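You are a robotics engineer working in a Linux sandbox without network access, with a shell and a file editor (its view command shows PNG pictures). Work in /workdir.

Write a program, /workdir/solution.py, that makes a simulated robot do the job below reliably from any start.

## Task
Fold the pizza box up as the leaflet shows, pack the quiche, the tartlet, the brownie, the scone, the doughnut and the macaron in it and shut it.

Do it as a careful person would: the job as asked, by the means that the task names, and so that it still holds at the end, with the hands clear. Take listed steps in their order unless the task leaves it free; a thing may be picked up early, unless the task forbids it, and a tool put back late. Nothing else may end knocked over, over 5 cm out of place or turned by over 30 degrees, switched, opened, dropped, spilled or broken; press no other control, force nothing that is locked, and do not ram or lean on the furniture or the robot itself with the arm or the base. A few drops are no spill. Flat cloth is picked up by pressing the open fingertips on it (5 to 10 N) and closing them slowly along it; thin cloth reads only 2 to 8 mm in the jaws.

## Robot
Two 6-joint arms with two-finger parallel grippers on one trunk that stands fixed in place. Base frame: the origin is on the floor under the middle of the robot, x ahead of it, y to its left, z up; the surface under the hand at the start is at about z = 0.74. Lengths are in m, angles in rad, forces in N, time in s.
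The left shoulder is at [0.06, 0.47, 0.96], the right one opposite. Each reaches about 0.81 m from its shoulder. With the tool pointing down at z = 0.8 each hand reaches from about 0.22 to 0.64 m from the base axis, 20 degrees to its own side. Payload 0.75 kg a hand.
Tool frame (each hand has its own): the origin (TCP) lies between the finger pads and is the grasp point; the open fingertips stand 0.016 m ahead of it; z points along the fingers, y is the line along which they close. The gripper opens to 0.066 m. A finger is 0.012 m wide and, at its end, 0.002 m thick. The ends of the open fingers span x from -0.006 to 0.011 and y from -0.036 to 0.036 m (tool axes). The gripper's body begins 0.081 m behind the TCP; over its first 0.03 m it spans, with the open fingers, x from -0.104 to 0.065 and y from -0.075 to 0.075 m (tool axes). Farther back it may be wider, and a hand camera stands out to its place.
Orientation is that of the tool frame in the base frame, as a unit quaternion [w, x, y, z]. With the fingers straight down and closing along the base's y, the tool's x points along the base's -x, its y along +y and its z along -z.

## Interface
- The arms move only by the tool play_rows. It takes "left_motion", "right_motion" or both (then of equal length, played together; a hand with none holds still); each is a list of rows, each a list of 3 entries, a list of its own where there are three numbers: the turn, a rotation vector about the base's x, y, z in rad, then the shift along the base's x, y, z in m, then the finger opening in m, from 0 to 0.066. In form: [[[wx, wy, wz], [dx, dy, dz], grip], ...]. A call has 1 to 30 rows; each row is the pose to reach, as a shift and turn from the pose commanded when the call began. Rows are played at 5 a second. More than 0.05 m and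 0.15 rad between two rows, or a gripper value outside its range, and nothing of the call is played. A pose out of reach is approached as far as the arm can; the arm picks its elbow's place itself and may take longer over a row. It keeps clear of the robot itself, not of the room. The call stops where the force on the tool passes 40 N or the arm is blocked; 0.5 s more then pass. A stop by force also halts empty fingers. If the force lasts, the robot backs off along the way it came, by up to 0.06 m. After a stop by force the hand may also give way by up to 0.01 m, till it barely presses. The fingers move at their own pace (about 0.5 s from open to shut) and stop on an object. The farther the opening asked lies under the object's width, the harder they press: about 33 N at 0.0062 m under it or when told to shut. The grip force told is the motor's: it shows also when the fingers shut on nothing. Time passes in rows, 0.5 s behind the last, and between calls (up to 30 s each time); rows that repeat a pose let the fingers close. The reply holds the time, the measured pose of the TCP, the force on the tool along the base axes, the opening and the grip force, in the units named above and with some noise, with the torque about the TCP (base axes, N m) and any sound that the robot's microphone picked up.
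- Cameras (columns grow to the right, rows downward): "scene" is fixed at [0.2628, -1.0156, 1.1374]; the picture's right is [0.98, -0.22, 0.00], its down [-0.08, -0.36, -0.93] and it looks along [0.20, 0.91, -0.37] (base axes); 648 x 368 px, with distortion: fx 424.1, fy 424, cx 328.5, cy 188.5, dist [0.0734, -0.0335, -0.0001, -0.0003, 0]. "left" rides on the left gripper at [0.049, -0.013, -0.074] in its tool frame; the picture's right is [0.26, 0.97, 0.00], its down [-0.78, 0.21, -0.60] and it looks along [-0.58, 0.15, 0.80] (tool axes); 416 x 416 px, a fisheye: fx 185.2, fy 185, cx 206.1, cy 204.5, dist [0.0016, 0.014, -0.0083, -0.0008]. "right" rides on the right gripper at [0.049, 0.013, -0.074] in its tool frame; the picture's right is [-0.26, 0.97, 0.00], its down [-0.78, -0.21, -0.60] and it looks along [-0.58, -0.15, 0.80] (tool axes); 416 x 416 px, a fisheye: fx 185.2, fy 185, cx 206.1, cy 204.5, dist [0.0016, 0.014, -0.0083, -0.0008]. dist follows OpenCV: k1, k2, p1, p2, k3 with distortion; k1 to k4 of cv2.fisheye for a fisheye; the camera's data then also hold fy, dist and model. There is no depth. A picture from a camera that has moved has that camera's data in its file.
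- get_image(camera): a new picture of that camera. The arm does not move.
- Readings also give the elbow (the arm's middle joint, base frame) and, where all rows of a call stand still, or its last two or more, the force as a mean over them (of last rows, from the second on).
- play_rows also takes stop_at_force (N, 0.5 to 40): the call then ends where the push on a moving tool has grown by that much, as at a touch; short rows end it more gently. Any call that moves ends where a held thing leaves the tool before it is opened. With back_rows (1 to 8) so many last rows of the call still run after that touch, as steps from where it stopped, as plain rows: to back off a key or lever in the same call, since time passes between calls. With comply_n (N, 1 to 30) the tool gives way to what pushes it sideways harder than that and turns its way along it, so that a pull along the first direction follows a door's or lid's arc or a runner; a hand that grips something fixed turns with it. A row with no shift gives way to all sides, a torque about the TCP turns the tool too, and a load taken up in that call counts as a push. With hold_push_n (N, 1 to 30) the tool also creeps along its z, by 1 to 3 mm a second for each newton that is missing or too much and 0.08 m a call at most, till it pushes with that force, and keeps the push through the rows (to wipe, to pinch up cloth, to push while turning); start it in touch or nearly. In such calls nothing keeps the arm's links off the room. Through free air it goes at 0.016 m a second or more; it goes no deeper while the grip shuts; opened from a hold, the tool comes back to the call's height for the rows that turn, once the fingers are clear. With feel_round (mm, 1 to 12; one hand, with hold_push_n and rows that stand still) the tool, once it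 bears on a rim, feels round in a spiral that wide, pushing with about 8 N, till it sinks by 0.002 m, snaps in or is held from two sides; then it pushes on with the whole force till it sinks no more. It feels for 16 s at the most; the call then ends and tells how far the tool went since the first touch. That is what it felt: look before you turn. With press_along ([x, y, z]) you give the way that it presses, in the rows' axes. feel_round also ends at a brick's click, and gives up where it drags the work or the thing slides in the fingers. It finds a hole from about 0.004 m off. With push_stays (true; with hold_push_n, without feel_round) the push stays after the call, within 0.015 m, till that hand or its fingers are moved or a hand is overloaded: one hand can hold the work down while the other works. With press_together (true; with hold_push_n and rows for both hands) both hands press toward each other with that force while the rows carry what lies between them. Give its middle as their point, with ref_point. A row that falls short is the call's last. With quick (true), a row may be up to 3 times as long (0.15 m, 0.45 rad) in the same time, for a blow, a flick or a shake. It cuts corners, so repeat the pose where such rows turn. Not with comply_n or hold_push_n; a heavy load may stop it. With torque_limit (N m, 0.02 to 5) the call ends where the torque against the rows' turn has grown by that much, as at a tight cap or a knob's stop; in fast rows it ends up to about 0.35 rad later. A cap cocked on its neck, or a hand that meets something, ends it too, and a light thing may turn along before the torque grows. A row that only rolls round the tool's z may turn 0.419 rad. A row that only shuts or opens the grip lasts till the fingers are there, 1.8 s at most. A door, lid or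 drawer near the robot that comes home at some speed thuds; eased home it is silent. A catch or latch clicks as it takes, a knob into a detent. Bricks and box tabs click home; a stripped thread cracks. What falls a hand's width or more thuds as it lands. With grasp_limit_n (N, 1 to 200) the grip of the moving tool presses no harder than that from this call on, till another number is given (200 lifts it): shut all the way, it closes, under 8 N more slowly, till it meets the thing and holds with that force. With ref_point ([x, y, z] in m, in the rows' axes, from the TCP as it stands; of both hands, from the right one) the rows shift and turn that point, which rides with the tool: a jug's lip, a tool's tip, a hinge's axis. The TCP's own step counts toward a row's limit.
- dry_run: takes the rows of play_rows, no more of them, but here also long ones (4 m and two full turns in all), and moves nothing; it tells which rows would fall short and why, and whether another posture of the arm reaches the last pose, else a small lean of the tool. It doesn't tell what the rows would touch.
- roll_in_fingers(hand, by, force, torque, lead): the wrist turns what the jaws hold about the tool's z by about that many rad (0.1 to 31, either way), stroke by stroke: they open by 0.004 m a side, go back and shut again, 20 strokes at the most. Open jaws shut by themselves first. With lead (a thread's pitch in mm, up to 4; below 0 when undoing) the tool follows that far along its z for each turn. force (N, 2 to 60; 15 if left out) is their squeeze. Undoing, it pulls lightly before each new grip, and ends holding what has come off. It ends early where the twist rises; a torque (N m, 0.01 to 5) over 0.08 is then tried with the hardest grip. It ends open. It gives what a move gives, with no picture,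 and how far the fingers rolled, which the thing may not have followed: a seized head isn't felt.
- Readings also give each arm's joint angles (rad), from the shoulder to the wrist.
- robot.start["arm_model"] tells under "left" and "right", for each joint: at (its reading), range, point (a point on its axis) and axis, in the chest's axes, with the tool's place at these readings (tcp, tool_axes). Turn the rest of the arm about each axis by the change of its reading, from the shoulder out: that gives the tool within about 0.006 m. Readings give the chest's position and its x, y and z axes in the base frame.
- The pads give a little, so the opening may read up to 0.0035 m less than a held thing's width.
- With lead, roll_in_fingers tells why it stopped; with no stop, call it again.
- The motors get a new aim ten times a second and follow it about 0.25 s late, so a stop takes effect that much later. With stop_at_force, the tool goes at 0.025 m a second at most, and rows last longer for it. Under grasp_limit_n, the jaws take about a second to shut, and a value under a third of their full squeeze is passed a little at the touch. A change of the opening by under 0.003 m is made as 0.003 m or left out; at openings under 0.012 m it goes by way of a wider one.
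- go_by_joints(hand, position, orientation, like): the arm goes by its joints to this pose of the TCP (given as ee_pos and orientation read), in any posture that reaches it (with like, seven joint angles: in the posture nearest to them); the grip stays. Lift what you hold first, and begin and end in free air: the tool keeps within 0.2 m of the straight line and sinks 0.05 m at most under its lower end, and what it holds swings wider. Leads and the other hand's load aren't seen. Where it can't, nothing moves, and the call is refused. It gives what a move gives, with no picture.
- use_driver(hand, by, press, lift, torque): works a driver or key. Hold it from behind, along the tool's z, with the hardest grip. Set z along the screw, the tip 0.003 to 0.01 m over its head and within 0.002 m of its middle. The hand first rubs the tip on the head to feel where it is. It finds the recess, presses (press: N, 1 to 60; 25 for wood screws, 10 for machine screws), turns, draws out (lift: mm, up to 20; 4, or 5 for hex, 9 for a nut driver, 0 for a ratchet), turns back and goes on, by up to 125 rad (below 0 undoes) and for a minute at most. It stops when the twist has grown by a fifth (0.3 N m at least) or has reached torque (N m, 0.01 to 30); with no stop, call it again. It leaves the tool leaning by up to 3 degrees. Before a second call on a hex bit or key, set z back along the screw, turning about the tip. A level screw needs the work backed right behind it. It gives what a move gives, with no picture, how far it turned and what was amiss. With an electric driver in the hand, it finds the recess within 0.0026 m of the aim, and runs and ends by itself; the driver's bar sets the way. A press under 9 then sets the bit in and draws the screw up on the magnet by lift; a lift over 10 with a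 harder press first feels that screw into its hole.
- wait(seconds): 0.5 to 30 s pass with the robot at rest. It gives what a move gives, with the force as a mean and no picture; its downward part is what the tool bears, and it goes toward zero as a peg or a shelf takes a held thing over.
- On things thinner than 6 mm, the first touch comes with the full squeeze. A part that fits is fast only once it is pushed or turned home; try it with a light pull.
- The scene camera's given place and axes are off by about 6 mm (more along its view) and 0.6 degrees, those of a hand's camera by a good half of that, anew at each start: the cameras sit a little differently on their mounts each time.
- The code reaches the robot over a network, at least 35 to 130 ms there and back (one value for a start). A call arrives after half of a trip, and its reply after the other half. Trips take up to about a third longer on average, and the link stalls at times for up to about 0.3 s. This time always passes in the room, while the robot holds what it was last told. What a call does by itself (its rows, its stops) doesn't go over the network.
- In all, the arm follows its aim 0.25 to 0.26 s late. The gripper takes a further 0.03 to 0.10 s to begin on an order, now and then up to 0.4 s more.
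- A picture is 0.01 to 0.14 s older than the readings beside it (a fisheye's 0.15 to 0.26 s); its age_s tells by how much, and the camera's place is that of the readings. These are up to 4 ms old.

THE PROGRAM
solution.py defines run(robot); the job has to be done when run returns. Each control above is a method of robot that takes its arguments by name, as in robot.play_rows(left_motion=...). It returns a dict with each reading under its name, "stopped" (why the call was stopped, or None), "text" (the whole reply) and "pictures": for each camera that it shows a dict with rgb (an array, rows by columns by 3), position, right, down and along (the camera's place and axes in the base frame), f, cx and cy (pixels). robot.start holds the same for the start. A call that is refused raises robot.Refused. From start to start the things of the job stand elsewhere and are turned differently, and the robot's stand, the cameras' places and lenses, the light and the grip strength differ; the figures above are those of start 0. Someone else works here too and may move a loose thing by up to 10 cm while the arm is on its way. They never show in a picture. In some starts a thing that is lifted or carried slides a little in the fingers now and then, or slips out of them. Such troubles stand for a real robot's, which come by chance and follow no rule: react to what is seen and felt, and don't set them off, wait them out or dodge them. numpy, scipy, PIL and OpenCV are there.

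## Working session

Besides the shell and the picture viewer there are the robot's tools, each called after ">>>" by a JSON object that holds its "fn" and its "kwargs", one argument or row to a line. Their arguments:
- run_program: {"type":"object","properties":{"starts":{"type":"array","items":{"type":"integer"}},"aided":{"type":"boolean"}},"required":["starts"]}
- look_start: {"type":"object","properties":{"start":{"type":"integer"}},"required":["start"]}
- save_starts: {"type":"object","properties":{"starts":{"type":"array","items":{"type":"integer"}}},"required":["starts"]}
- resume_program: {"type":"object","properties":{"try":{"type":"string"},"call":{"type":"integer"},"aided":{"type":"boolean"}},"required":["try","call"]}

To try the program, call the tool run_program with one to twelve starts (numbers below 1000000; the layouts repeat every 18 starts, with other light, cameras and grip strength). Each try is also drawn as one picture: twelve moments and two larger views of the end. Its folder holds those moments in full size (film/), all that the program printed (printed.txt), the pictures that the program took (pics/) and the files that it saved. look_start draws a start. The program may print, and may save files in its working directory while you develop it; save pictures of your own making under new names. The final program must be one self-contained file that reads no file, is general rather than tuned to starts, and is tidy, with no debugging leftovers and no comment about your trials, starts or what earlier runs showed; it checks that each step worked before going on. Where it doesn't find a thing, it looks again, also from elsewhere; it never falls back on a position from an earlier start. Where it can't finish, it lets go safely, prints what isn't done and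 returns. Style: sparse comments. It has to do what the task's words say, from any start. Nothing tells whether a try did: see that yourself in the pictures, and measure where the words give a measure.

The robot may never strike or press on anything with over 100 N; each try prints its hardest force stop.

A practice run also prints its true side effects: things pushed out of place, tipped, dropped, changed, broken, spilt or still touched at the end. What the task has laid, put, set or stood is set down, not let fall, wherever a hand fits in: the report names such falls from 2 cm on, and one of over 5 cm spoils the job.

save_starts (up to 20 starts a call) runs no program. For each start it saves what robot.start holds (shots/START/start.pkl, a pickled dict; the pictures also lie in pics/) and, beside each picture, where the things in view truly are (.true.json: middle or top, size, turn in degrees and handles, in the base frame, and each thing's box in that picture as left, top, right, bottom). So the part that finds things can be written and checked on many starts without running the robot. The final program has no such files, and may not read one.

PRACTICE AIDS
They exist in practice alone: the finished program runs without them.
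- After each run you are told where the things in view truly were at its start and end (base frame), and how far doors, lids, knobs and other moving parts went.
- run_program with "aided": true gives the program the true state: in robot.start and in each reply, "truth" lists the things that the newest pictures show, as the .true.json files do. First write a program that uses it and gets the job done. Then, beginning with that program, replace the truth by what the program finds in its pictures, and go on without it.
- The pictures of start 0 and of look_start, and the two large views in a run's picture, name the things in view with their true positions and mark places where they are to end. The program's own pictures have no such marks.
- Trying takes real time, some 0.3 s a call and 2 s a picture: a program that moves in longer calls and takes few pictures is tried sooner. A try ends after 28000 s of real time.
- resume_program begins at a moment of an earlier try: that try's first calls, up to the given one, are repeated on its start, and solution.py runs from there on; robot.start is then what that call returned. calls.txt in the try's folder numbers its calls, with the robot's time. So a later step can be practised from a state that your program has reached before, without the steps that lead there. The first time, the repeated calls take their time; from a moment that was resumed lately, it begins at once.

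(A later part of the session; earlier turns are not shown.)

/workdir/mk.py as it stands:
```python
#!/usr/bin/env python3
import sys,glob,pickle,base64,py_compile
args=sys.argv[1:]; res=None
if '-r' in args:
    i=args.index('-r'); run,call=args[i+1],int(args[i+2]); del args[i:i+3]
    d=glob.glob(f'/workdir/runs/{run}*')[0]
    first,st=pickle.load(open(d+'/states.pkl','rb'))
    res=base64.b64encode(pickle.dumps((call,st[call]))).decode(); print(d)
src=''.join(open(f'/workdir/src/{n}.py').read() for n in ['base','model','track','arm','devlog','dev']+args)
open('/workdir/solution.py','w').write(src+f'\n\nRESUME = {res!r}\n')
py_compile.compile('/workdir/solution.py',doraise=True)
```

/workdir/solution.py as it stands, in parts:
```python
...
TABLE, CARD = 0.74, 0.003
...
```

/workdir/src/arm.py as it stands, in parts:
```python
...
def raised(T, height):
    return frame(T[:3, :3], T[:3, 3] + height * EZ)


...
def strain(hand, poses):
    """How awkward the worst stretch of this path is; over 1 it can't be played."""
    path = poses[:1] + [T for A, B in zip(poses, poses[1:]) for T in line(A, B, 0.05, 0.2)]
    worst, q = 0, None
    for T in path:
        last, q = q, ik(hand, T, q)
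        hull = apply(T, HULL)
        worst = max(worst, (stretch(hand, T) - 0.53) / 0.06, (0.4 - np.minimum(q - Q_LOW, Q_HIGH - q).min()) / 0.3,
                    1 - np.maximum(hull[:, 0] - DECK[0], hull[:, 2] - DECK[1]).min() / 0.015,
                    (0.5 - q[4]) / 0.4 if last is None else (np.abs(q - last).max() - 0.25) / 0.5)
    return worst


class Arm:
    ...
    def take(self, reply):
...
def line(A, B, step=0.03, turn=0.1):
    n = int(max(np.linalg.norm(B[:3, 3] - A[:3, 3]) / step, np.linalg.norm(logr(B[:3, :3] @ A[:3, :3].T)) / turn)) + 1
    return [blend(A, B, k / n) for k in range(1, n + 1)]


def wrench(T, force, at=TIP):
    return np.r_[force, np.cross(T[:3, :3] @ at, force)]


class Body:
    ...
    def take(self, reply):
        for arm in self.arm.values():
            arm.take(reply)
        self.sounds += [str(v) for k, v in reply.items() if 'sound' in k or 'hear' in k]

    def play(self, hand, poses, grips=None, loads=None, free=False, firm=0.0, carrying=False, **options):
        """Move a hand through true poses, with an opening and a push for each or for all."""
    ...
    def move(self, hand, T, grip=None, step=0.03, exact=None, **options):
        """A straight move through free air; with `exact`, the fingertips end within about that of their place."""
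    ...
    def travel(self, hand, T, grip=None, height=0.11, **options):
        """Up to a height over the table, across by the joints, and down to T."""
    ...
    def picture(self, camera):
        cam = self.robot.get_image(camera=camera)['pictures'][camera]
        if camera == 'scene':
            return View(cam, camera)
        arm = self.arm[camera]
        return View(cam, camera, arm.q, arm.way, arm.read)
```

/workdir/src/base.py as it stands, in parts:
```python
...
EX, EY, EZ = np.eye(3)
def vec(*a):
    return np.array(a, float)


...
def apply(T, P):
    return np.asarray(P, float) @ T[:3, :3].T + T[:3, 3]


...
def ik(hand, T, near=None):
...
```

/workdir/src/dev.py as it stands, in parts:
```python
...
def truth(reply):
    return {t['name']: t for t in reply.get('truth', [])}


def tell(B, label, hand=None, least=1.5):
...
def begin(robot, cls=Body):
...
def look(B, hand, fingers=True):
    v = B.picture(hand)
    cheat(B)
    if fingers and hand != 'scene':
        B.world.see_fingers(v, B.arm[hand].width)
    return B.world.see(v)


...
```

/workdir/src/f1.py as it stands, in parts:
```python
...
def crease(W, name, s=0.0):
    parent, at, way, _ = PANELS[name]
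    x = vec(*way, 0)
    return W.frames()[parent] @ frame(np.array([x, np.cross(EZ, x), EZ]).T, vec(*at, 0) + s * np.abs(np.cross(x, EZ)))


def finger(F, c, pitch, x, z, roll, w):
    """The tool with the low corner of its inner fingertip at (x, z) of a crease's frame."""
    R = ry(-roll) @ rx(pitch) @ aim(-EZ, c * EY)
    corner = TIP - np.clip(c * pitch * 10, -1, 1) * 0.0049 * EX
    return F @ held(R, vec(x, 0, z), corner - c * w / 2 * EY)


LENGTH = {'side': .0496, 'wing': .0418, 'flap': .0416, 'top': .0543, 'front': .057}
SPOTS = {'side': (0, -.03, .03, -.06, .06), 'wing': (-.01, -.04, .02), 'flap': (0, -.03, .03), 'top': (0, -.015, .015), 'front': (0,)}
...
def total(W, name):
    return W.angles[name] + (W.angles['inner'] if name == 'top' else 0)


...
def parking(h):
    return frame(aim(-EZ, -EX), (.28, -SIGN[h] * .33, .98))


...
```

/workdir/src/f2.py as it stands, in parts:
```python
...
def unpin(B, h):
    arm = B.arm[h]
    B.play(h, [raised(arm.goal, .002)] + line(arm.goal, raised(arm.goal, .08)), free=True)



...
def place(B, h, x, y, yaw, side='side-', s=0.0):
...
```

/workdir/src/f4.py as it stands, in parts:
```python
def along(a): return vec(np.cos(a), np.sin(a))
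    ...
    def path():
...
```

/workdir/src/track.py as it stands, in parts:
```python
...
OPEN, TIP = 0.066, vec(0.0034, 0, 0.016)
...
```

>>> {"fn": "resume_program", "kwargs": {
  "try": "035_start15",
  "call": 275,
  "aided": true
}}

```text
start 15: the program ran to its end; ended at 589 s after 140 calls; force stops 4, the hardest at 50 N; side effects: none; picture: runs/037_start15/film.png
truly, at the start (base frame, m): pizza box middle [0.385, -0.156, 0.741], turned -178.0 degrees; quiche middle [0.52, 0.246, 0.759], turned 143.0 degrees; pizza box inside top [0.385, -0.158, 0.743], turned -178.0 degrees; tartlet middle [0.454, 0.294, 0.759], turned 143.0 degrees; brownie middle [0.471, 0.18, 0.76], turned 143.0 degrees; scone middle [0.405, 0.229, 0.763], turned 143.0 degrees; doughnut middle [0.422, 0.114, 0.761], turned 143.0 degrees; macaron middle [0.356, 0.163, 0.761], turned 143.0 degrees; pastry board middle [0.438, 0.204, 0.745], turned 143.0 degrees; pizza box right front ear middle [0.26, -0.033, 0.741], turned to -0.0 degrees (shut 90.0, open 0.0); pizza box right side middle [0.263, -0.16, 0.741], turned to 0.0 degrees (shut 90.0, open 0.0); pizza box front wall middle [0.381, -0.03, 0.741], turned to -0.0 degrees (shut 90.0, open 0.0); pizza box inner wall middle [0.379, 0.027, 0.741], turned to 0.0 degrees (shut 90.0, open 0.0); pizza box wall top middle [0.38, -0.001, 0.741], turned to -0.0 degrees (shut 90.0, open 0.0); pizza box right back ear middle [0.267, -0.286, 0.741], turned to 0.0 degrees (shut 90.0, open 0.0); pizza box left front ear middle [0.503, -0.026, 0.741], turned to -0.0 degrees (shut 90.0, open 0.0)
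truly, at the end (base frame, m): pizza box middle [0.488, -0.886, 0.741], turned 52.0 degrees; quiche middle [0.52, 0.246, 0.759], turned 143.0 degrees; pizza box inside top [0.486, -0.885, 0.743], turned 52.0 degrees; tartlet middle [0.454, 0.294, 0.759], turned 143.0 degrees; brownie middle [0.471, 0.18, 0.76], turned 143.0 degrees; scone middle [0.405, 0.229, 0.763], turned 143.0 degrees; doughnut middle [0.422, 0.114, 0.761], turned 143.0 degrees; macaron middle [0.356, 0.163, 0.761], turned 143.0 degrees; pastry board middle [0.438, 0.204, 0.745], turned 143.0 degrees; pizza box right lid wing middle [0.359, -0.643, 0.749], turned to 21.8 degrees (shut 90.0, open 0.0); pizza box lid flap middle [0.202, -0.659, 0.742], turned to 0.2 degrees (shut 90.0, open 0.0)
truly, parts that move: pizza box right front ear turns from 90 (shut) to 0 (open) degrees: -0 at the start, -0 to 89.6 on the way, 89.6 at the end; pizza box right side turns from 90 (shut) to 0 (open) degrees: 0 at the start, 0 to 88.7 on the way, 88.7 at the end; pizza box front wall turns from 90 (shut) to 0 (open) degrees: -0 at the start, -0 to 89.5 on the way, 89.5 at the end; pizza box inner wall turns from 90 (shut) to 0 (open) degrees: 0 at the start, 0 to 98.5 on the way, 98.5 at the end; pizza box wall top turns from 90 (shut) to 0 (open) degrees: -0 at the start, -0 to 80.6 on the way, 80.6 at the end; pizza box right back ear turns from 90 (shut) to 0 (open) degrees: 0 at the start, 0 to 89.4 on the way, 89.1 at the end; pizza box left front ear turns from 90 (shut) to 0 (open) degrees: -0 at the start, -0 to 89.6 on the way, 89.6 at the end; pizza box back wall turns from 90 (shut) to 0 (open) degrees: -0.2 at the start, -3.1 to 0.1 on the way, 0.1 at the end
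-0.6) w35.9 g0 F(2,0,-1)
360 off 121/208:
364 over: r off(-0.3,-0.0,-0.5) w56.9 g0 F(0,-0,-2)
365 press: r off(1.9,0.3,-0.0) w56.9 g0 F(-0,-2,18)
366 close (w50): r off(2.0,1.1,0.3) w54.8 g6 F(-2,-2,16)
367 roll: w-=60 box(420,-123,742,2,t0) r off(-1.7,1.7,-1.0) w38.0 g6 F(-4,-1,10)
368 let go: w-=31 box(421,-124,744,2,t1) r off(-0.2,1.3,-1.1) w54.0 g0 F(2,1,-2)
370 off 41/276: back=-3 lid=-5 box(413,-124,865,2,t51)
choose flap (np.float64(0.20926354114670317), 'right', -1, -0.15, 0)
stopped: stopped in row 1 (right hand): the force on the tool passed its limit at 41 N (the readings are from after the stop); the commanded pose is now the measured one
375 over: w-=29 back=-0 lid=0 box(517,-858,742,-124,t0) r off(0.0,0.0,0.0) w57.4 g0 F(-2,1,8)
stopped: stopped in row 3 (right hand): the force on the tool passed its limit at 49 N (the readings are from after the stop); the commanded pose is now the measured one
376 press: r off(0.0,0.0,0.0) w57.5 g0 F(-2,0,9)
stopped: stopped in row 4 (right hand): the force on the tool passed its limit at 50 N (the readings are from after the stop); the commanded pose is now the measured one
377 close (w51): r off(0.0,0.0,0.0) w57.2 g6 F(-2,2,9)
378 roll: w-=22 box(501,-871,742,-127,t0) r off(2.0,15.5,5.8) w25.1 g0 F(4,1,10)
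379 let go: w-=18 box(495,-871,741,-125,t0) r off(1.9,7.7,5.9) w42.0 g2 F(7,1,6)
381 off 144/178: w-=21
stopped: None row 2 (row 2: the arm would meet the robot's body; short by 0.009 m and 0.0 rad)
388 over: r off(0.1,-1.0,-0.7) w57.8 g0 F(1,-1,2)
389 press: back=-3 lid=-5 box(493,-869,758,-125,t5) r off(-0.4,-3.4,-2.5) w58.2 g1 F(1,-0,5)
390 close (w51): lid=-2 box(480,-863,747,-125,t2) r off(0.1,-4.2,-3.2) w0.0 g0 F(-1,1,2)
391 let go: back=0 lid=-0 box(493,-876,741,-126,t0) r off(2.0,-2.3,-0.3) w16.1 g0 F(1,-0,-2)
393 off 12/12:
396 over: r off(-0.6,-0.8,-0.0) w57.0 g0 F(-0,0,2)
397 press: back=-2 lid=-4 box(492,-876,750,-126,t4) r off(-0.7,-1.8,-1.3) w57.0 g0 F(1,1,6)
398 close (w51): lid=-2 box(482,-870,747,-126,t2) r off(-1.1,-3.0,-2.5) w5.6 g0 F(-1,-1,2)
399 let go: back=0 lid=-0 box(491,-882,741,-127,t0) r off(-0.3,-1.3,0.4) w21.1 g0 F(1,-1,-2)
401 off 17/19:
406 over: r off(0.2,0.9,0.6) w57.1 g0 F(-0,-1,-2)
407 press: back=-3 lid=-5 box(489,-881,755,-127,t5) r off(0.0,-0.6,-1.9) w57.6 g1 F(2,-2,5)
408 close (w51): lid=-2 box(479,-876,748,-128,t3) r off(-1.4,-2.4,-2.6) w7.3 g1 F(-0,1,3)
409 let go: back=0 lid=-0 box(488,-886,741,-128,t0) r off(-0.8,-1.4,-0.7) w23.1 g0 F(2,-1,-2)
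411 off 20/21:
```

```bash
cd /workdir && head -c 2800 runs/037*/printed.txt | cut -c1-170
```

```text
286 gripped: s-=89 fe+=90 fe-=90 be-=89 front=90 top=81 inner=98 box(383,-171,742,-5,t0) r off(1.1,-1.3,-0.5) w2.7 g21 F(0,0,0)
287 moved: box(430,-130,743,0,t1) r off(-0.2,-1.1,0.1) w2.0 g23 F(-2,-2,1)
289 off 54/97:
choose wing+ (np.float64(0.6377938616422039), 'right', -1, 0.15, 0.02)
293 over: s+=89 be+=90 r off(-0.5,0.6,0.0) w57.0 g0 F(-3,-1,1)
294 press: r off(0.2,0.2,0.2) w55.7 g0 F(-4,-1,15)
295 close (w51): w+=7 box(428,-130,742,0,t0) r off(0.3,-1.4,-1.6) w45.3 g7 F(5,0,6)
stopped: None row 9 (row 9: the arm can't take that pose from this posture; short by 0.004 m and 0.105 rad)
296 roll: w+=0 r off(0.0,0.0,0.0) w0.0 g12 F(1,1,-1)
297 let go: r off(4.1,5.3,7.7) w15.9 g0 F(1,-0,-1)
299 off 86/160:
302 over: r off(-0.4,0.2,0.5) w57.5 g0 F(-3,-0,1)
303 press: r off(0.7,-0.0,0.7) w56.4 g0 F(-7,0,14)
304 close (w51): w+=8 box(424,-131,741,0,t0) r off(0.8,-1.9,-0.7) w43.9 g5 F(6,0,6)
stopped: None row 9 (row 9: the arm can't take that pose from this posture; short by 0.004 m and 0.105 rad)
305 roll: w+=0 r off(0.0,0.0,0.0) w11.0 g0 F(1,-0,0)
306 let go: box(422,-129,742,0,t0) r off(0.9,0.3,-0.5) w26.6 g0 F(-0,-1,-2)
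308 off 113/150:
313 over: r off(2.6,-1.7,-0.3) w56.6 g0 F(0,0,0)
314 press: r off(2.2,-1.2,2.2) w56.3 g0 F(0,-0,17)
315 close (w51): w+=7 box(418,-130,742,0,t0) r off(-0.3,-2.0,-1.0) w44.8 g6 F(5,0,6)
stopped: None row 9 (row 9: the arm can't take that pose from this posture; short by 0.004 m and 0.105 rad)
316 roll: w+=0 r off(0.0,0.0,0.0) w10.7 g0 F(0,0,-1)
317 let go: box(416,-129,742,0,t0) r off(0.6,0.8,-2.1) w26.5 g0 F(-0,0,-2)
319 off 117/154:
323 over: r off(0.0,0.1,-0.6) w57.4 g0 F(1,0,0)
324 press: r off(-0.2,0.0,2.5) w56.4 g0 F(-5,-1,16)
325 close (w51): w+=7 box(412,-129,742,-1,t0) r off(-2.0,-1.3,-1.4) w43.2 g7 F(5,1,5)
stopped: None row 8 (row 8: the arm can't take that pose from this posture; short by 0.002 m and 0.052 rad)
326 roll: w+=0 r off(0.0,0.0,0.0) w0.0 g5 F(2,0,0)
327 let go: r off(0.2,0.7,-0.1) w15.9 g0 F(-0,0,-2)
329 off 106/138:
choose wing- (np.float64(0.18933413487510148), 'right', 1, 0, -0.01)
335 over: r off(0.2,0.4,0.4) w56.9 g0 F(1,0,0)
336 press: r off(0.9,-0.1,3.2) w56.6 g0 F(-2,-2,34)
stopped: stopped in row 2 (right hand): the force on the tool passed its limit at 40 N (the readings are from after the stop); the commanded pose is now the measured one
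337 close (w51): r off(0.0,0.0,0.0) w52.0 g1 F(-1,-0,8)
338 roll: box(410,-130,741,-1,t0) r off(2.6,-1.2,-4.3) w0.0 g6 F(-2,1,1)
339 let go: box(413,-128,742,0,t0) r off(4.2,-0.3,1.2) w15.9 g0 F(2,0,-2)
341 off 160/239:
345 over: r off(-0.2,0.9,-0.6) w57.1 g0 F(-1,-0,-2)
346 press: r off(-0.3,0.1,2.3) w57.8 g2 F(-5,-1,31)
347 close (w51): w-=8 r off(-4.3,2.1,0.6) w44.4 g6 F(-6,1,17)
348 roll: w-=0 r off(-0.6,1.1,-4.2) w0.0 g0 F(-1,-0,1)
349 let go: box
```

```bash
cd /workdir && cat > src/f5.py <<'E'


class Fold:
    """One fingertip holds the card down inside a crease while the other bends the panel beyond it."""

    def __init__(self, B, name, hand, c, pitch, s):
        self.B, self.W, self.name, self.hand, self.c, self.pitch, self.s = B, B.world, name, hand, c, pitch, s
        self.L, self.floor = LENGTH[name.strip('+-')], 0.0
        self.update()

    def update(self):
        self.F, self.t0 = crease(self.W, self.name, self.s), total(self.W, self.name)

    def at(self, a, z, roll, w):
        return finger(self.F, self.c, self.pitch, -a, z + self.floor, roll, w)

    def bear(self, a, states, force, grips=None, **options):
        """Play (roll, opening) states with the inner fingertip pressing; then take its height as the card's."""
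        arm = self.B.arm[self.hand]
        poses = [self.at(a, CARD / 2, *k) for k in states]
        tips = [TIP - self.c * w / 2 * EY for _, w in states]
        loads = [wrench(T, -f * EZ, p) for T, f, p in zip(poses, np.broadcast_to(force, len(poses)), tips)]
        ok = self.B.play(self.hand, poses, [w for _, w in states] if grips is None else grips, loads, **options)
        self.floor = np.clip(self.floor + apply(arm.pose, TIP - self.c * arm.width / 2 * EY)[2] - apply(poses[-1], tips[-1])[2], -.005, .005)
        return ok

    def lift_plan(self):
        a = min(.018, .0605 - self.L * np.cos(self.t0))
        def grasp(t):
            edge = vec(a, -CARD / 2) + self.L * along(t) - vec(0, .0012)
            return np.arctan2(edge[1], edge[0]), np.linalg.norm(edge)
        return a, grasp, min(self.t0 + 1.0, 1.45)

    def lift_path(self):
        a, grasp, end = self.lift_plan()
        return [self.at(a, .04, 0, OPEN)] + [self.at(a, 0, *grasp(t)) for t in np.linspace(self.t0, end, 5)]

    def lift(self, press=14, squeeze=5.5):
        B, h, arm = self.B, self.hand, self.B.arm[self.hand]
        a, grasp, end = self.lift_plan()
        B.travel(h, self.at(a, .035, 0, OPEN), OPEN, .09); look(B, h)
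        self.update()
        a, grasp, end = self.lift_plan()
        r1, w = grasp(self.t0)
        r0, w0 = (-.07, min(OPEN, w + .006)) if self.t0 < .08 else (max(-.02, r1 - .09), min(OPEN, w + .008))
        B.move(h, self.at(a, .008, r0, w0), w0, exact=.0015); tell(B, f'over a={a:.3f}', h)
        self.bear(a, [(r0, w0)] * 3, [1, 4, 6]); tell(B, f'touch {self.floor * 1e3:.1f}', h)
        if self.t0 < .08:
            for rolls in np.linspace(r0, .02, 12).reshape(3, 4):
                self.bear(a, [(r, (w + arm.width) / 2) for r in rolls], press - 4, w - .006, grasp_limit_n=squeeze); tell(B, f'close (w{w * 1e3:.0f}) {self.floor * 1e3:.1f}', h)
        else:
            self.bear(a, [(r0, x) for x in np.linspace(w0, w, 5)], press, w - .006, grasp_limit_n=squeeze); tell(B, f'close (w{w * 1e3:.0f}) {self.floor * 1e3:.1f}', h)
        slack, roll = arm.width - w, r0
        for ts in np.linspace(self.t0 + .08, end, 12).reshape(3, 4):
            if arm.width < w - .008:
                break
            states = [grasp(t) for t in ts]
            states = [(r + (r0 - r1) * (self.t0 > .08), x + slack) for r, x in states]
            self.bear(a, states, press, [x - .004 for _, x in states])
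            roll, w = states[-1]; tell(B, f'roll {np.degrees(ts[-1]):.0f} (w{w * 1e3:.0f}) {self.floor * 1e3:.1f}', h)
        ws = np.linspace(arm.width + .004, OPEN, 5)
        self.bear(a, [(roll, x) for x in ws], np.linspace(9, 3, 5)); tell(B, 'let go', h)
        top = self.at(a + .006, .025, roll, OPEN)
        B.play(h, [self.at(a, z, roll, OPEN) for z in (.003, .008)] + [top] + line(top, self.at(a, .07, 0, OPEN)), OPEN, free=True)
        n = look(B, h); tell(B, f'off {n[0]}/{n[1]}')

    def push_plan(self):
        L, t0 = self.L, self.t0
        a = min(.060 - L * np.cos(t0), .028 if self.name == 'top' else L + .004)
        top = min(.87, np.arcsin(min(1, .026 / a)))
        def fold(t):
            phi = np.clip(.65 * (t - t0 - .25), 0, top)
            w = a * np.cos(phi) + L * np.cos(t - phi) + .0015 if t - phi < np.pi / 2 else (.0015 + a * np.sin(t)) / np.sin(t - phi)
            return phi, min(OPEN, w + .004 * (self.name == 'top') * min(1, t / 2))
        return a, fold, top + np.arccos(max(-1, (.003 - a * np.cos(top)) / L))

    def push_path(self, want):
        a, fold, most = self.push_plan()
        return [self.at(a, .06, 0, OPEN)] + [self.at(a, 0, *fold(t)) for t in np.linspace(self.t0, min(most, want), 6)]

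    def push(self, want, press=13, hold=0):
        B, h, arm = self.B, self.hand, self.B.arm[self.hand]
        B.travel(h, self.at(self.push_plan()[0], .06, 0, OPEN), OPEN, .07); look(B, h)
        self.update()
        a, fold, most = self.push_plan()
        end = min(want, most)
        B.move(h, self.at(a, .008, 0, OPEN), exact=.0015)
        self.bear(a, [(0, OPEN)] * 3, [1, 4, 6]); tell(B, f'touch a={a:.3f} {self.floor * 1e3:.1f}', h)
        for ts in np.linspace(self.t0, end, 18).reshape(3, 6):
            self.bear(a, [fold(t) for t in ts], press, grasp_limit_n=8 if ts[-1] < 1.4 else 20); tell(B, f'slide {np.degrees(ts[-1]):.0f} {self.floor * 1e3:.1f}', h)
        if hold:
            B.take(B.robot.wait(seconds=hold)); tell(B, f'held {hold}', h)
        self.bear(a, [fold(t) for t in np.linspace(end, self.t0 - .1, 12)], np.linspace(9, 5, 12))
        B.play(h, [self.at(a, z, 0, OPEN) for z in (.003, .008, .04, .07)], OPEN, free=True)
        n = look(B, h); tell(B, f'off {n[0]}/{n[1]}')


def best_fold(B, name, hands, path):
    options = [Fold(B, name, *k) for k in itertools.product(hands, (-1, 1), np.arange(-.6, .61, .15), SPOTS[name.strip('+-')])]
    def cost(f):
        poses = [raised(T, -.015) for T in path(f)]
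        return strain(f.hand, poses) + abs(f.pitch) + 3 * abs(f.s) + .05 * abs(ik(f.hand, poses[0])[5])
    f = min(options, key=cost)
    print('fold', name, f.hand, f.c, round(f.pitch, 2), f.s, round(cost(f), 2))
    return f
E
cat > src/e24.py <<'E'


def job(robot):
    B = begin(robot); W = B.world
    B.travel('left', parking('left'))
    unpin(B, 'right')
    place(B, 'right', .42, -.13, 0, 'side-')
    for name in ('wing+', 'wing-', 'flap'):
        for k in range(4):
            if total(W, name) > .55: break
            best_fold(B, name, ['right'], Fold.lift_path).lift()
            if truth(robot.log[-1][2])['pizza box']['centre'][2] > .75: return
        else:
            continue
        for want in (2.2, np.radians(165 if name[0] == 'w' else 175)):
            best_fold(B, name, ['right'], lambda f: f.push_path(want)).push(want)
    B.travel('right', parking('right'))
    B.picture('scene')
E
./mk.py f1 f2 f3 f4 f5 e24 -r 035 275
```

```text
/workdir/runs/035_start15
```

>>> {"fn": "resume_program", "kwargs": {
  "try": "035_start15",
  "call": 275,
  "aided": true
}}

```text
start 15: the program ran to its end; ended at 624 s after 187 calls; force stops 0; side effects: none; picture: runs/038_start15/film.png
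truly, at the start (base frame, m): pizza box middle [0.385, -0.156, 0.741], turned -178.0 degrees; quiche middle [0.52, 0.246, 0.759], turned 143.0 degrees; pizza box inside top [0.385, -0.158, 0.743], turned -178.0 degrees; tartlet middle [0.454, 0.294, 0.759], turned 143.0 degrees; brownie middle [0.471, 0.18, 0.76], turned 143.0 degrees; scone middle [0.405, 0.229, 0.763], turned 143.0 degrees; doughnut middle [0.422, 0.114, 0.761], turned 143.0 degrees; macaron middle [0.356, 0.163, 0.761], turned 143.0 degrees; pastry board middle [0.438, 0.204, 0.745], turned 143.0 degrees; pizza box right front ear middle [0.26, -0.033, 0.741], turned to -0.0 degrees (shut 90.0, open 0.0); pizza box right side middle [0.263, -0.16, 0.741], turned to 0.0 degrees (shut 90.0, open 0.0); pizza box front wall middle [0.381, -0.03, 0.741], turned to -0.0 degrees (shut 90.0, open 0.0); pizza box inner wall middle [0.379, 0.027, 0.741], turned to 0.0 degrees (shut 90.0, open 0.0); pizza box wall top middle [0.38, -0.001, 0.741], turned to -0.0 degrees (shut 90.0, open 0.0); pizza box right back ear middle [0.267, -0.286, 0.741], turned to 0.0 degrees (shut 90.0, open 0.0); pizza box left front ear middle [0.503, -0.026, 0.741], turned to -0.0 degrees (shut 90.0, open 0.0)
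truly, at the end (base frame, m): pizza box middle [0.395, -0.115, 0.741], turned 174.0 degrees; quiche middle [0.52, 0.246, 0.759], turned 143.0 degrees; pizza box inside top [0.395, -0.116, 0.743], turned 174.0 degrees; tartlet middle [0.454, 0.294, 0.759], turned 143.0 degrees; brownie middle [0.471, 0.18, 0.76], turned 143.0 degrees; scone middle [0.405, 0.229, 0.763], turned 143.0 degrees; doughnut middle [0.422, 0.114, 0.761], turned 143.0 degrees; macaron middle [0.356, 0.163, 0.761], turned 143.0 degrees; pizza box right lid wing middle [0.263, -0.355, 0.754], turned to 40.0 degrees (shut 90.0, open 0.0); pizza box right back ear middle [0.316, -0.206, 0.767], turned to 89.3 degrees (shut 90.0, open 0.0); pizza box lid middle [0.37, -0.362, 0.741], turned to -0.0 degrees (shut 90.0, open 0.0); pizza box back wall middle [0.382, -0.241, 0.741], turned to 0.0 degrees (shut 90.0, open 0.0); pizza box lid flap middle [0.359, -0.478, 0.742], turned to 0.4 degrees (shut 90.0, open 0.0); pizza box left back ear middle [0.454, -0.219, 0.767], turned to 89.5 degrees (shut 90.0, open 0.0); pizza box right side middle [0.298, -0.105, 0.767], turned to 88.7 degrees (shut 90.0, open 0.0); pastry board middle [0.438, 0.204, 0.745], turned 143.0 degrees
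truly, parts that move: pizza box right front ear turns from 90 (shut) to 0 (open) degrees: -0 at the start, -0 to 89.6 on the way, 89.6 at the end; pizza box right side turns from 90 (shut) to 0 (open) degrees: 0 at the start, 0 to 88.8 on the way, 88.7 at the end; pizza box front wall turns from 90 (shut) to 0 (open) degrees: -0 at the start, -0 to 89.5 on the way, 89.5 at the end; pizza box inner wall turns from 90 (shut) to 0 (open) degrees: 0 at the start, 0 to 98.5 on the way, 98.5 at the end; pizza box wall top turns from 90 (shut) to 0 (open) degrees: -0 at the start, -0 to 80.6 on the way, 80.6 at the end; pizza box right back ear turns from 90 (shut) to 0 (open) degrees: 0 at the start, 0 to 89.4 on the way, 89.3 at the end; pizza box left front ear turns from 90 (shut) to 0 (open) degrees: -0 at the start, -0 to 89.6 on the way, 89.6 at the end; pizza box back wall turns from 90 (shut) to 0 (open) degrees: -0.2 at the start, -0.2 to -0 on the way, 0 at the end
ht -1 -0.15 0 0.32
408 over a=0.018: r off(0.9,0.9,-0.1) w65.9 g0 F(2,0,-1)
409 touch 3.7: r off(0.3,-0.1,3.7) w65.6 g0 F(-1,-1,20)
410 close (w60) 1.2: r off(-3.2,-1.4,-2.3) w54.1 g0 F(1,-0,-1)
411 close (w60) 0.4: r off(-1.5,-2.5,-0.8) w54.1 g0 F(1,-2,2)
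412 close (w60) 0.1: box(393,-124,742,-5,t0) r off(-2.7,-1.8,-0.2) w54.0 g0 F(1,-1,2)
413 roll 19 (w53) 0.7: r off(-4.8,-1.3,0.2) w47.2 g0 F(-5,-1,16)
414 roll 38 (w50) 0.8: r off(-4.8,-2.4,-0.6) w46.4 g0 F(-4,-1,15)
415 roll 57 (w46) 1.0: r off(-5.0,-2.0,-1.0) w41.8 g0 F(-4,-1,12)
416 let go: r off(-2.2,-0.5,-0.5) w65.5 g0 F(1,1,0)
418 off 62/64:
fold flap right -1 -0.15 0 0.32
422 over a=0.018: r off(-0.6,0.7,0.2) w65.6 g0 F(1,-0,-1)
423 touch 3.1: r off(0.7,-0.3,3.0) w65.2 g0 F(-3,1,20)
424 close (w60) 0.1: r off(-3.0,-1.9,-2.7) w53.5 g0 F(3,-0,-2)
425 close (w60) -0.6: r off(-1.5,-3.2,-0.7) w53.4 g0 F(2,-1,2)
426 close (w60) -0.6: box(394,-122,742,-5,t0) r off(-1.7,-1.5,-0.1) w53.5 g0 F(-2,0,0)
427 roll 19 (w52) -0.1: r off(-0.5,-0.8,-0.0) w47.0 g0 F(-1,-0,15)
428 roll 38 (w50) 0.5: r off(-0.6,-1.9,0.0) w46.3 g0 F(0,-1,13)
429 roll 57 (w46) 0.9: r off(-1.0,-1.8,-0.7) w42.0 g0 F(-1,-1,10)
430 let go: r off(-1.3,-2.0,-0.5) w65.7 g0 F(2,0,-2)
432 off 63/63:
fold flap right -1 -0.15 0 0.32
435 over a=0.018: r off(-0.0,-1.1,-0.2) w65.7 g0 F(-2,0,1)
436 touch 2.6: r off(0.4,-1.5,2.5) w65.7 g0 F(-6,-1,19)
437 close (w60) -0.6: r off(-2.5,0.3,-2.9) w52.6 g0 F(1,-0,-1)
438 close (w60) -1.4: box(394,-120,742,-5,t0) r off(-0.6,-2.1,-0.8) w52.5 g0 F(-1,-2,4)
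439 close (w60) -1.3: r off(-1.1,-1.9,0.1) w52.2 g0 F(-2,-1,5)
440 roll 19 (w51) 0.0: r off(1.0,-2.3,1.0) w48.1 g0 F(-3,-2,20)
441 roll 38 (w48) 0.6: r off(0.3,-1.4,-0.3) w43.7 g0 F(-1,-1,14)
442 roll 57 (w44) 1.0: r off(0.2,-1.4,-1.2) w39.2 g0 F(-0,-2,10)
443 let go: box(394,-117,742,-5,t0) r off(-0.1,1.2,-0.6) w65.9 g0 F(2,1,-1)
445 off 63/66:
fold flap right -1 -0.15 0 0.32
448 over a=0.018: r off(-1.0,0.6,0.2) w66.0 g0 F(0,-1,1)
449 touch 2.8: r off(-1.9,0.5,2.8) w65.7 g0 F(-4,1,21)
450 close (w60) 0.3: r off(-3.6,-0.4,-2.2) w53.8 g0 F(-0,-1,-2)
451 close (w60) -1.0: box(395,-114,741,-5,t0) r off(-2.0,-0.5,-1.3) w53.9 g0 F(-2,-0,-0)
452 close (w60) -1.5: r off(-1.5,-0.5,-0.5) w53.6 g0 F(-2,-0,5)
453 roll 19 (w52) -0.1: r off(0.1,0.3,0.9) w46.6 g0 F(-2,0,19)
454 roll 38 (w50) 0.5: r off(-0.5,-0.6,-0.1) w46.1 g0 F(-1,-0,14)
455 roll 57 (w46) 0.5: r off(-0.8,-0.7,-1.2) w41.6 g0 F(-1,-1,11)
456 let go: r off(-0.8,-0.3,-0.2) w65.9 g0 F(2,1,-1)
458 off 64/66:
```

```bash
cd /workdir && grep -v -e over -e 'let go' runs/038*/printed.txt | head -92 | cut -c1-130 | sed 's/ r off//' | awk 'NR>3' | grep -v 'close.* g[01] ' | head -70
```

```text
fold wing+ right -1 0.15 0.02 0.76
296 touch 2.1:(-0.1,0.1,2.1) w64.8 g0 F(-2,0,15)
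297 close (w60) -1.5:(-0.7,-2.4,-3.6) w58.3 g4 F(3,1,3)
298 close (w60) -1.3: w+=3(0.7,-2.5,0.1) w58.0 g4 F(4,-0,7)
299 close (w60) -1.5: w+=6(0.9,-2.5,-0.3) w57.9 g3 F(5,0,6)
300 roll 19 (w57) -1.4: w+=0(-0.7,-2.6,-0.2) w54.2 g0 F(4,1,7)
301 roll 38 (w54) -0.9:(-0.4,-2.2,-0.5) w50.0 g0 F(3,-1,8)
stopped: None row 3 (row 3: the arm can't take that pose from this posture; short by 0.004 m and 0.087 rad)
302 roll 57 (w50) 2.0:(0.0,0.0,0.0) w45.8 g0 F(4,0,5)
stopped: None row 1 (row 1: the arm can't take that pose from this posture; short by 0.005 m and 0.07 rad)
stopped: None row 1 (row 1: the arm can't take that pose from this posture; short by 0.01 m and 0.087 rad)
305 off 120/142: box(416,-127,742,-1,t0)
fold wing+ right -1 -0.45 0.02 0.91
311 touch 1.6:(0.4,-0.4,1.7) w64.2 g0 F(-4,0,10)
315 roll 19 (w53) -0.5:(2.2,-1.6,-0.1) w49.0 g0 F(5,0,6)
316 roll 38 (w51) 0.2:(1.5,-1.6,-0.4) w44.5 g0 F(5,-0,8)
317 roll 57 (w47) 1.6: box(412,-125,742,-2,t0)(2.9,0.9,0.5) w43.5 g0 F(5,2,13)
320 off 83/88:
fold wing+ right -1 -0.45 0.02 0.88
324 touch 1.7:(1.9,1.0,2.0) w65.1 g0 F(-1,2,12)
328 roll 19 (w53) -0.0:(0.4,-0.2,-0.1) w50.2 g0 F(6,1,7)
329 roll 38 (w50) 0.2:(0.1,-0.3,-0.7) w46.0 g0 F(5,1,7)
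330 roll 57 (w46) 1.8:(0.3,2.0,-0.1) w40.9 g0 F(3,1,12)
333 off 88/95:
fold wing+ right -1 0.15 0.02 0.42
339 touch 0.6:(-0.4,-0.4,0.5) w64.7 g0 F(-6,-2,8)
343 roll 19 (w51) -1.3: box(405,-125,741,-4,t0)(0.9,-1.1,-0.1) w48.5 g0 F(5,1,7)
344 roll 38 (w48) -1.0:(0.7,-1.9,-0.6) w44.4 g0 F(4,0,7)
stopped: None row 2 (row 2: the arm can't take that pose from this posture; short by 0.003 m and 0.07 rad)
345 roll 57 (w45) 1.1:(0.0,0.0,0.0) w44.3 g0 F(4,1,6)
stopped: None row 1 (row 1: the arm can't take that pose from this posture; short by 0.005 m and 0.087 rad)
stopped: None row 1 (row 1: the arm can't take that pose from this posture; short by 0.01 m and 0.105 rad)
348 off 131/144: box(402,-123,742,-5,t0)
fold wing- right 1 0.0 0.02 0.23
356 touch -0.0:(1.8,1.7,-0.2) w65.8 g0 F(-2,1,8)
357 close (w60) 0.4: w-=3(1.8,2.9,0.3) w63.3 g6 F(-1,2,12)
358 close (w60) 0.2: w-=6 box(398,-123,742,-5,t0)(1.0,2.1,-0.3) w63.1 g5 F(-1,0,9)
359 close (w60) 0.4: w-=9(1.0,2.2,-0.1) w63.0 g5 F(-2,1,10)
360 roll 19 (w62) 0.6: w-=0(1.5,1.3,-0.2) w58.8 g0 F(0,1,10)
361 roll 38 (w59) 0.8: box(396,-124,742,-5,t0)(0.7,1.1,-0.8) w55.5 g0 F(0,1,8)
362 roll 57 (w55) 0.9:(-0.3,0.7,-1.0) w51.6 g0 F(-1,1,8)
365 off 113/212:
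fold wing- right 1 0.0 0.02 0.43
370 touch 0.1:(-0.4,0.3,0.1) w65.2 g0 F(-6,0,14)
371 close (w60) 0.7: w-=3(1.3,2.2,0.4) w60.6 g4 F(-1,1,11)
372 close (w60) 0.3: w-=5 box(395,-126,742,-5,t0)(0.1,1.3,-0.5) w60.3 g4 F(-3,1,14)
373 close (w60) 0.4: w-=8(0.1,1.2,-0.0) w60.0 g7 F(-4,-0,13)
374 roll 19 (w59) 0.7: w-=20(-0.7,1.1,0.3) w59.3 g5 F(-2,-0,16)
375 roll 38 (w56) 0.8: w-=4 box(393,-126,742,-5,t0)(1.3,0.9,-1.1) w50.2 g0 F(1,-0,11)
376 roll 57 (w52) 1.1:(-0.1,0.9,-0.9) w48.3 g0 F(-1,0,8)
379 off 107/205:
fold wing- right 1 0.0 0.02 0.36
383 touch 1.2:(-1.1,-1.4,1.1) w65.5 g0 F(-3,-3,22)
384 close (w60) 0.4:(-1.2,-1.1,-0.7) w56.0 g4 F(-2,-2,15)
385 close (w60) 0.5: w-=7(-3.6,-1.0,0.1) w55.8 g4 F(-7,-1,19)
386 close (w60) 0.4: w-=10(-3.4,-1.0,-0.1) w55.8 g4 F(-5,-3,18)
387 roll 23 (w54) 0.6: w-=27(-4.5,-1.2,0.3) w54.5 g4 F(-6,-3,23)
388 roll 42 (w51) 0.9: w-=46(-4.7,-1.1,0.7) w51.8 g5 F(-4,-1,21)
389 roll 61 (w47) 1.0: w-=65(-4.6,-1.0,0.5) w47.9 g5 F(-4,-1,18)
392 off 105/210:
fold wing- right 1 0.0 -0.01 0.2
396 touch 1.0:(-0.1,-1.3,1.1) w64.7 g0 F(-3,-4,14)
397 close (w57) 0.9:(-1.2,-0.1,-0.3) w55.1 g4 F(-2,0,12)
398 roll 48 (w52) 1.0: w-=49(-2.2,-0.1,0.3) w52.2 g5 F(-3,-1,16)
399 roll 65 (w48) 1.3: w-=66(-2.6,0.0,0.4) w47.9 g4 F(-3,-0,15)
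400 roll 83 (w43) 1.7: w-=84(-3.4,0.2,0.3) w42.3 g5 F(-6,0,12)
403 off 126/211:
fold flap right -1 -0.15 0 0.32
409 touch 3.7:(0.3,-0.1,3.7) w65.6 g0 F(-1,-1,20)
413 roll 19 (w53) 0.7:(-4.8,-1.3,0.2) w47.2 g0 F(-5,-1,16)
```

```bash
cd /workdir && python3 - <<'E'
s=open('src/f5.py').read()
old=s[s.index("    def lift(self"):s.index("    def push_plan")]
new='''    def lift(self, press=14, squeeze=7.5):
        B, h, arm = self.B, self.hand, self.B.arm[self.hand]
        a, grasp, end = self.lift_plan()
        B.travel(h, self.at(a, .035, 0, OPEN), OPEN, .09); look(B, h)
        self.update()
        a, grasp, end = self.lift_plan()
        r1, w = grasp(self.t0)
        if self.t0 < .08:
            roll, w0 = -.08, w + .004
            B.move(h, self.at(a - .009, .009, roll, w0), w0, exact=.0015); tell(B, f'over a={a:.3f}', h)
            self.bear(a - .009, [(roll, w0)] * 3, [0, 2, 3], z=.0035); tell(B, f'touch {self.floor * 1e3:.1f}', h)
            for x in (a - .002, a + .005):
                self.bear(x, [(roll, w0)] * 2, 3, z=.0035)
            tell(B, f'slid {self.floor * 1e3:.1f}', h)
            for k in range(5):
                roll, w0 = roll + .015, w0 - .003
                self.bear(w0 - w + a + .001, [(roll, w0)] * 3, press - 2, [arm.grip, w0 - .003, w0 - .003], z=max(CARD / 2, .0035 - k * .001), grasp_limit_n=squeeze)
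                tell(B, f'close (w{w0 * 1e3:.0f}) {self.floor * 1e3:.1f}', h)
                if arm.squeeze > 4:
                    break
        else:
            roll, w0 = max(-.02, r1 - .09), min(OPEN, w + .008)
            B.move(h, self.at(a, .008, roll, w0), w0, exact=.0015); tell(B, f'over a={a:.3f}', h)
            self.bear(a, [(roll, w0)] * 3, [1, 4, 6]); tell(B, f'touch {self.floor * 1e3:.1f}', h)
            self.bear(a, [(roll, x) for x in np.linspace(w0, w, 5)], press, 0.0, grasp_limit_n=squeeze); tell(B, f'close (w{w * 1e3:.0f}) {self.floor * 1e3:.1f}', h)
        below, least, last = (roll - r1) * (self.t0 >= .08), w - .014, self.t0
        for ts in (self.t0 + vec(0, .02, .05, .09, .15), *np.linspace(self.t0 + .22, end, 12).reshape(3, 4)):
            slack = arm.width - grasp(last)[1]
            if slack < -.012:
                break
            states = [(r + below, x + slack) for r, x in map(grasp, ts)]
            self.bear(a + slack, states, press, 0.0)
            roll, last = states[-1][0], ts[-1]; tell(B, f'roll {np.degrees(ts[-1]):.0f} ({slack * 1e3:.0f}) {self.floor * 1e3:.1f}', h)
        a += max(slack, -.012)
        self.bear(a, [(roll, x) for x in np.linspace(arm.width + .004, OPEN, 5)], np.linspace(9, 3, 5)); tell(B, 'let go', h)
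        top = self.at(a + .006, .025, roll, OPEN)
        B.play(h, [self.at(a, z, roll, OPEN) for z in (.003, .008)] + [top] + line(top, self.at(a, .07, 0, OPEN)), OPEN, free=True)
        n = look(B, h); tell(B, f'off {n[0]}/{n[1]}')

'''
s=s.replace(old,new).replace("force, grips=None, **options","force, grips=None, z=CARD / 2, **options").replace("self.at(a, CARD / 2, *k)","self.at(a, z, *k)")
s=s.replace("a = min(.018, .0605 - self.L * np.cos(self.t0))","a = min(.018, .0615 - self.L * np.cos(self.t0))")
open('src/f5.py','w').write(s)
s=open('src/arm.py').read()
s=s.replace("(0.5 - q[4]) / 0.4 if last is None else (np.abs(q - last).max() - 0.25) / 0.5)","(0.55 - q[4]) / 0.3, 0 if last is None else (np.abs(q - last).max() - 0.25) / 0.5)")
open('src/arm.py','w').write(s)
E
./mk.py f1 f2 f3 f4 f5 e24 -r 038 289
```

```text
/workdir/runs/038_start15
```

```bash
cd /workdir && sed -i "/B.travel('left', parking('left'))/d; /unpin(B/d; /place(B/d" src/e24.py && head -4 runs/038*/printed.txt | cut -c1-100 && ./mk.py f1 f2 f3 f4 f5 e24 -r 038 289
```

```text
286 gripped: s-=89 fe+=90 fe-=90 be-=89 front=90 top=81 inner=98 box(382,-171,741,-5,t0) r off(1.0,-
287 moved: box(419,-128,743,0,t1) r off(-0.1,-1.2,0.3) w2.0 g23 F(-2,-2,1)
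289 off 63/103:
fold wing+ right -1 0.15 0.02 0.76
/workdir/runs/038_start15
```

>>> {"fn": "resume_program", "kwargs": {
  "try": "038_start15",
  "call": 289,
  "aided": true
}}

```text
start 15: the program ran to its end; ended at 618 s after 167 calls; force stops 0; side effects: none; picture: runs/039_start15/film.png
truly, at the start (base frame, m): pizza box middle [0.385, -0.156, 0.741], turned -178.0 degrees; quiche middle [0.52, 0.246, 0.759], turned 143.0 degrees; pizza box inside top [0.385, -0.158, 0.743], turned -178.0 degrees; tartlet middle [0.454, 0.294, 0.759], turned 143.0 degrees; brownie middle [0.471, 0.18, 0.76], turned 143.0 degrees; scone middle [0.405, 0.229, 0.763], turned 143.0 degrees; doughnut middle [0.422, 0.114, 0.761], turned 143.0 degrees; macaron middle [0.356, 0.163, 0.761], turned 143.0 degrees; pastry board middle [0.438, 0.204, 0.745], turned 143.0 degrees; pizza box right front ear middle [0.26, -0.033, 0.741], turned to -0.0 degrees (shut 90.0, open 0.0); pizza box right side middle [0.263, -0.16, 0.741], turned to 0.0 degrees (shut 90.0, open 0.0); pizza box front wall middle [0.381, -0.03, 0.741], turned to -0.0 degrees (shut 90.0, open 0.0); pizza box inner wall middle [0.379, 0.027, 0.741], turned to 0.0 degrees (shut 90.0, open 0.0); pizza box wall top middle [0.38, -0.001, 0.741], turned to -0.0 degrees (shut 90.0, open 0.0); pizza box right back ear middle [0.267, -0.286, 0.741], turned to 0.0 degrees (shut 90.0, open 0.0); pizza box left front ear middle [0.503, -0.026, 0.741], turned to -0.0 degrees (shut 90.0, open 0.0)
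truly, at the end (base frame, m): pizza box middle [0.447, -0.11, 0.741], turned 179.0 degrees; quiche middle [0.52, 0.246, 0.759], turned 143.0 degrees; pizza box inside top [0.447, -0.111, 0.743], turned 179.0 degrees; tartlet middle [0.454, 0.294, 0.759], turned 143.0 degrees; brownie middle [0.471, 0.18, 0.76], turned 143.0 degrees; scone middle [0.405, 0.229, 0.763], turned 143.0 degrees; doughnut middle [0.422, 0.114, 0.761], turned 143.0 degrees; macaron middle [0.356, 0.163, 0.761], turned 143.0 degrees; pizza box right lid wing middle [0.332, -0.36, 0.742], turned to 0.2 degrees (shut 90.0, open 0.0); pizza box right back ear middle [0.377, -0.208, 0.767], turned to 88.9 degrees (shut 90.0, open 0.0); pizza box lid middle [0.443, -0.358, 0.741], turned to -0.0 degrees (shut 90.0, open 0.0); pizza box back wall middle [0.445, -0.237, 0.741], turned to 0.0 degrees (shut 90.0, open 0.0); pizza box lid flap middle [0.442, -0.472, 0.752], turned to 31.3 degrees (shut 90.0, open 0.0); pastry board middle [0.438, 0.204, 0.745], turned 143.0 degrees; pizza box right side middle [0.35, -0.108, 0.767], turned to 88.7 degrees (shut 90.0, open 0.0); pizza box left back ear middle [0.515, -0.209, 0.767], turned to 89.2 degrees (shut 90.0, open 0.0)
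truly, parts that move: pizza box right front ear turns from 90 (shut) to 0 (open) degrees: -0 at the start, -0 to 89.6 on the way, 89.6 at the end; pizza box right side turns from 90 (shut) to 0 (open) degrees: 0 at the start, 0 to 88.8 on the way, 88.7 at the end; pizza box front wall turns from 90 (shut) to 0 (open) degrees: -0 at the start, -0 to 89.5 on the way, 89.5 at the end; pizza box inner wall turns from 90 (shut) to 0 (open) degrees: 0 at the start, 0 to 98.5 on the way, 98.5 at the end; pizza box wall top turns from 90 (shut) to 0 (open) degrees: -0 at the start, -0 to 80.6 on the way, 80.6 at the end; pizza box right back ear turns from 90 (shut) to 0 (open) degrees: 0 at the start, 0 to 89.4 on the way, 88.9 at the end; pizza box left front ear turns from 90 (shut) to 0 (open) degrees: -0 at the start, -0 to 89.6 on the way, 89.6 at the end; pizza box back wall turns from 90 (shut) to 0 (open) degrees: -0.2 at the start, -0.2 to -0 on the way, 0 at the end

399 let go: box(445,-133,742,1,t0) r off(0.5,0.4,-0.3) w66.0 g0 F(2,0,-0)
401 off 144/182:
fold flap right -1 0.0 0 0.15
405 over a=0.018: r off(0.9,-0.6,0.3) w66.0 g0 F(-2,1,1)
406 touch 1.6: r off(2.4,0.1,1.4) w65.8 g0 F(-3,2,6)
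408 slid 2.2: r off(1.7,-9.0,2.5) w66.0 g0 F(-1,-5,15)
409 close (w61) -1.8: r off(-2.4,-1.8,-3.9) w58.4 g0 F(3,-1,1)
410 close (w58) 0.7: r off(-2.6,-0.8,2.5) w57.0 g6 F(-4,-1,22)
411 roll 9 (-3) -0.6: flap=8 r off(-4.2,0.5,-1.5) w56.5 g6 F(-0,-1,8)
412 roll 25 (-3) 0.6: flap=25 r off(-3.5,0.7,1.3) w55.2 g7 F(-7,-1,22)
413 roll 41 (-2) 0.6: flap=41 r off(-4.0,0.5,0.1) w53.0 g6 F(-7,-0,19)
414 roll 57 (-2) 0.9: flap=55 r off(-4.0,-1.2,0.1) w48.3 g5 F(-7,-2,19)
415 let go: flap=25 box(446,-130,742,1,t0) r off(-1.8,-0.3,-1.0) w65.8 g0 F(4,1,0)
417 off 50/50:
fold flap right -1 0.0 0 0.12
421 over a=0.018: r off(-0.2,-0.4,-0.9) w66.0 g0 F(-1,0,-1)
422 touch 0.8: r off(1.1,0.6,0.8) w65.6 g0 F(-1,0,9)
423 close (w58) 0.6: box(446,-132,742,1,t0) r off(0.7,-1.4,-0.2) w57.5 g6 F(0,-1,16)
424 roll 33 (-0) 0.7: flap=33 r off(2.6,-0.7,-0.0) w56.4 g6 F(0,-1,13)
425 roll 49 (-0) 1.3: flap=51 r off(2.2,-0.9,0.3) w52.2 g4 F(1,-2,12)
426 roll 65 (-1) 1.4: flap=57 box(446,-128,742,0,t0) r off(0.3,-4.6,-1.5) w43.3 g4 F(2,-3,9)
427 roll 81 (-7) 1.2: flap=61 box(446,-122,742,0,t0) r off(-0.7,-2.9,-0.4) w38.4 g6 F(-1,-1,14)
428 let go: flap=28 r off(-1.4,-1.4,-1.2) w65.8 g0 F(2,1,-0)
430 off 47/48:
fold flap right -1 0.0 -0.03 0.17
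434 over a=0.018: r off(-0.9,-0.3,-0.6) w66.0 g0 F(-0,-1,-1)
435 touch 2.2: r off(-0.0,0.3,2.2) w65.2 g0 F(-1,-0,14)
436 close (w57) 2.1: box(444,-125,742,0,t0) r off(-0.7,-1.8,0.0) w56.9 g6 F(0,-1,14)
437 roll 36 (-0) 1.2: flap=38 r off(-3.4,-1.6,-0.6) w55.4 g6 F(-4,-0,14)
438 roll 52 (-1) 1.7: flap=53 r off(-3.5,-3.3,0.2) w50.0 g6 F(-4,-2,14)
439 roll 67 (-3) 1.7: flap=60 box(444,-123,742,0,t0) r off(-4.0,-6.9,-1.2) w42.3 g4 F(-3,-4,12)
440 roll 83 (-7) 1.6: flap=64 box(445,-117,742,0,t0) r off(-4.0,-5.1,0.1) w38.3 g7 F(-2,-4,14)
441 let go: flap=31 box(446,-115,741,0,t0) r off(-1.9,-1.7,-1.2) w65.8 g0 F(2,0,-2)
443 off 43/46:
fold flap right -1 0.0 0 0.21
446 over a=0.018: r off(-0.3,-0.9,-0.4) w66.0 g0 F(-2,-0,0)
447 touch 1.6: r off(1.8,-0.3,1.7) w65.5 g0 F(-4,-1,12)
448 close (w57) 1.9: r off(2.9,-1.8,-0.1) w53.4 g5 F(1,-3,10)
449 roll 39 (-4) 1.9: flap=34 box(448,-113,741,-1,t0) r off(0.6,-4.2,-1.6) w42.2 g4 F(1,-2,9)
450 let go: flap=31 box(447,-110,742,-1,t0) r off(-0.5,2.1,-0.9) w66.0 g0 F(2,2,0)
452 off 35/35:
```

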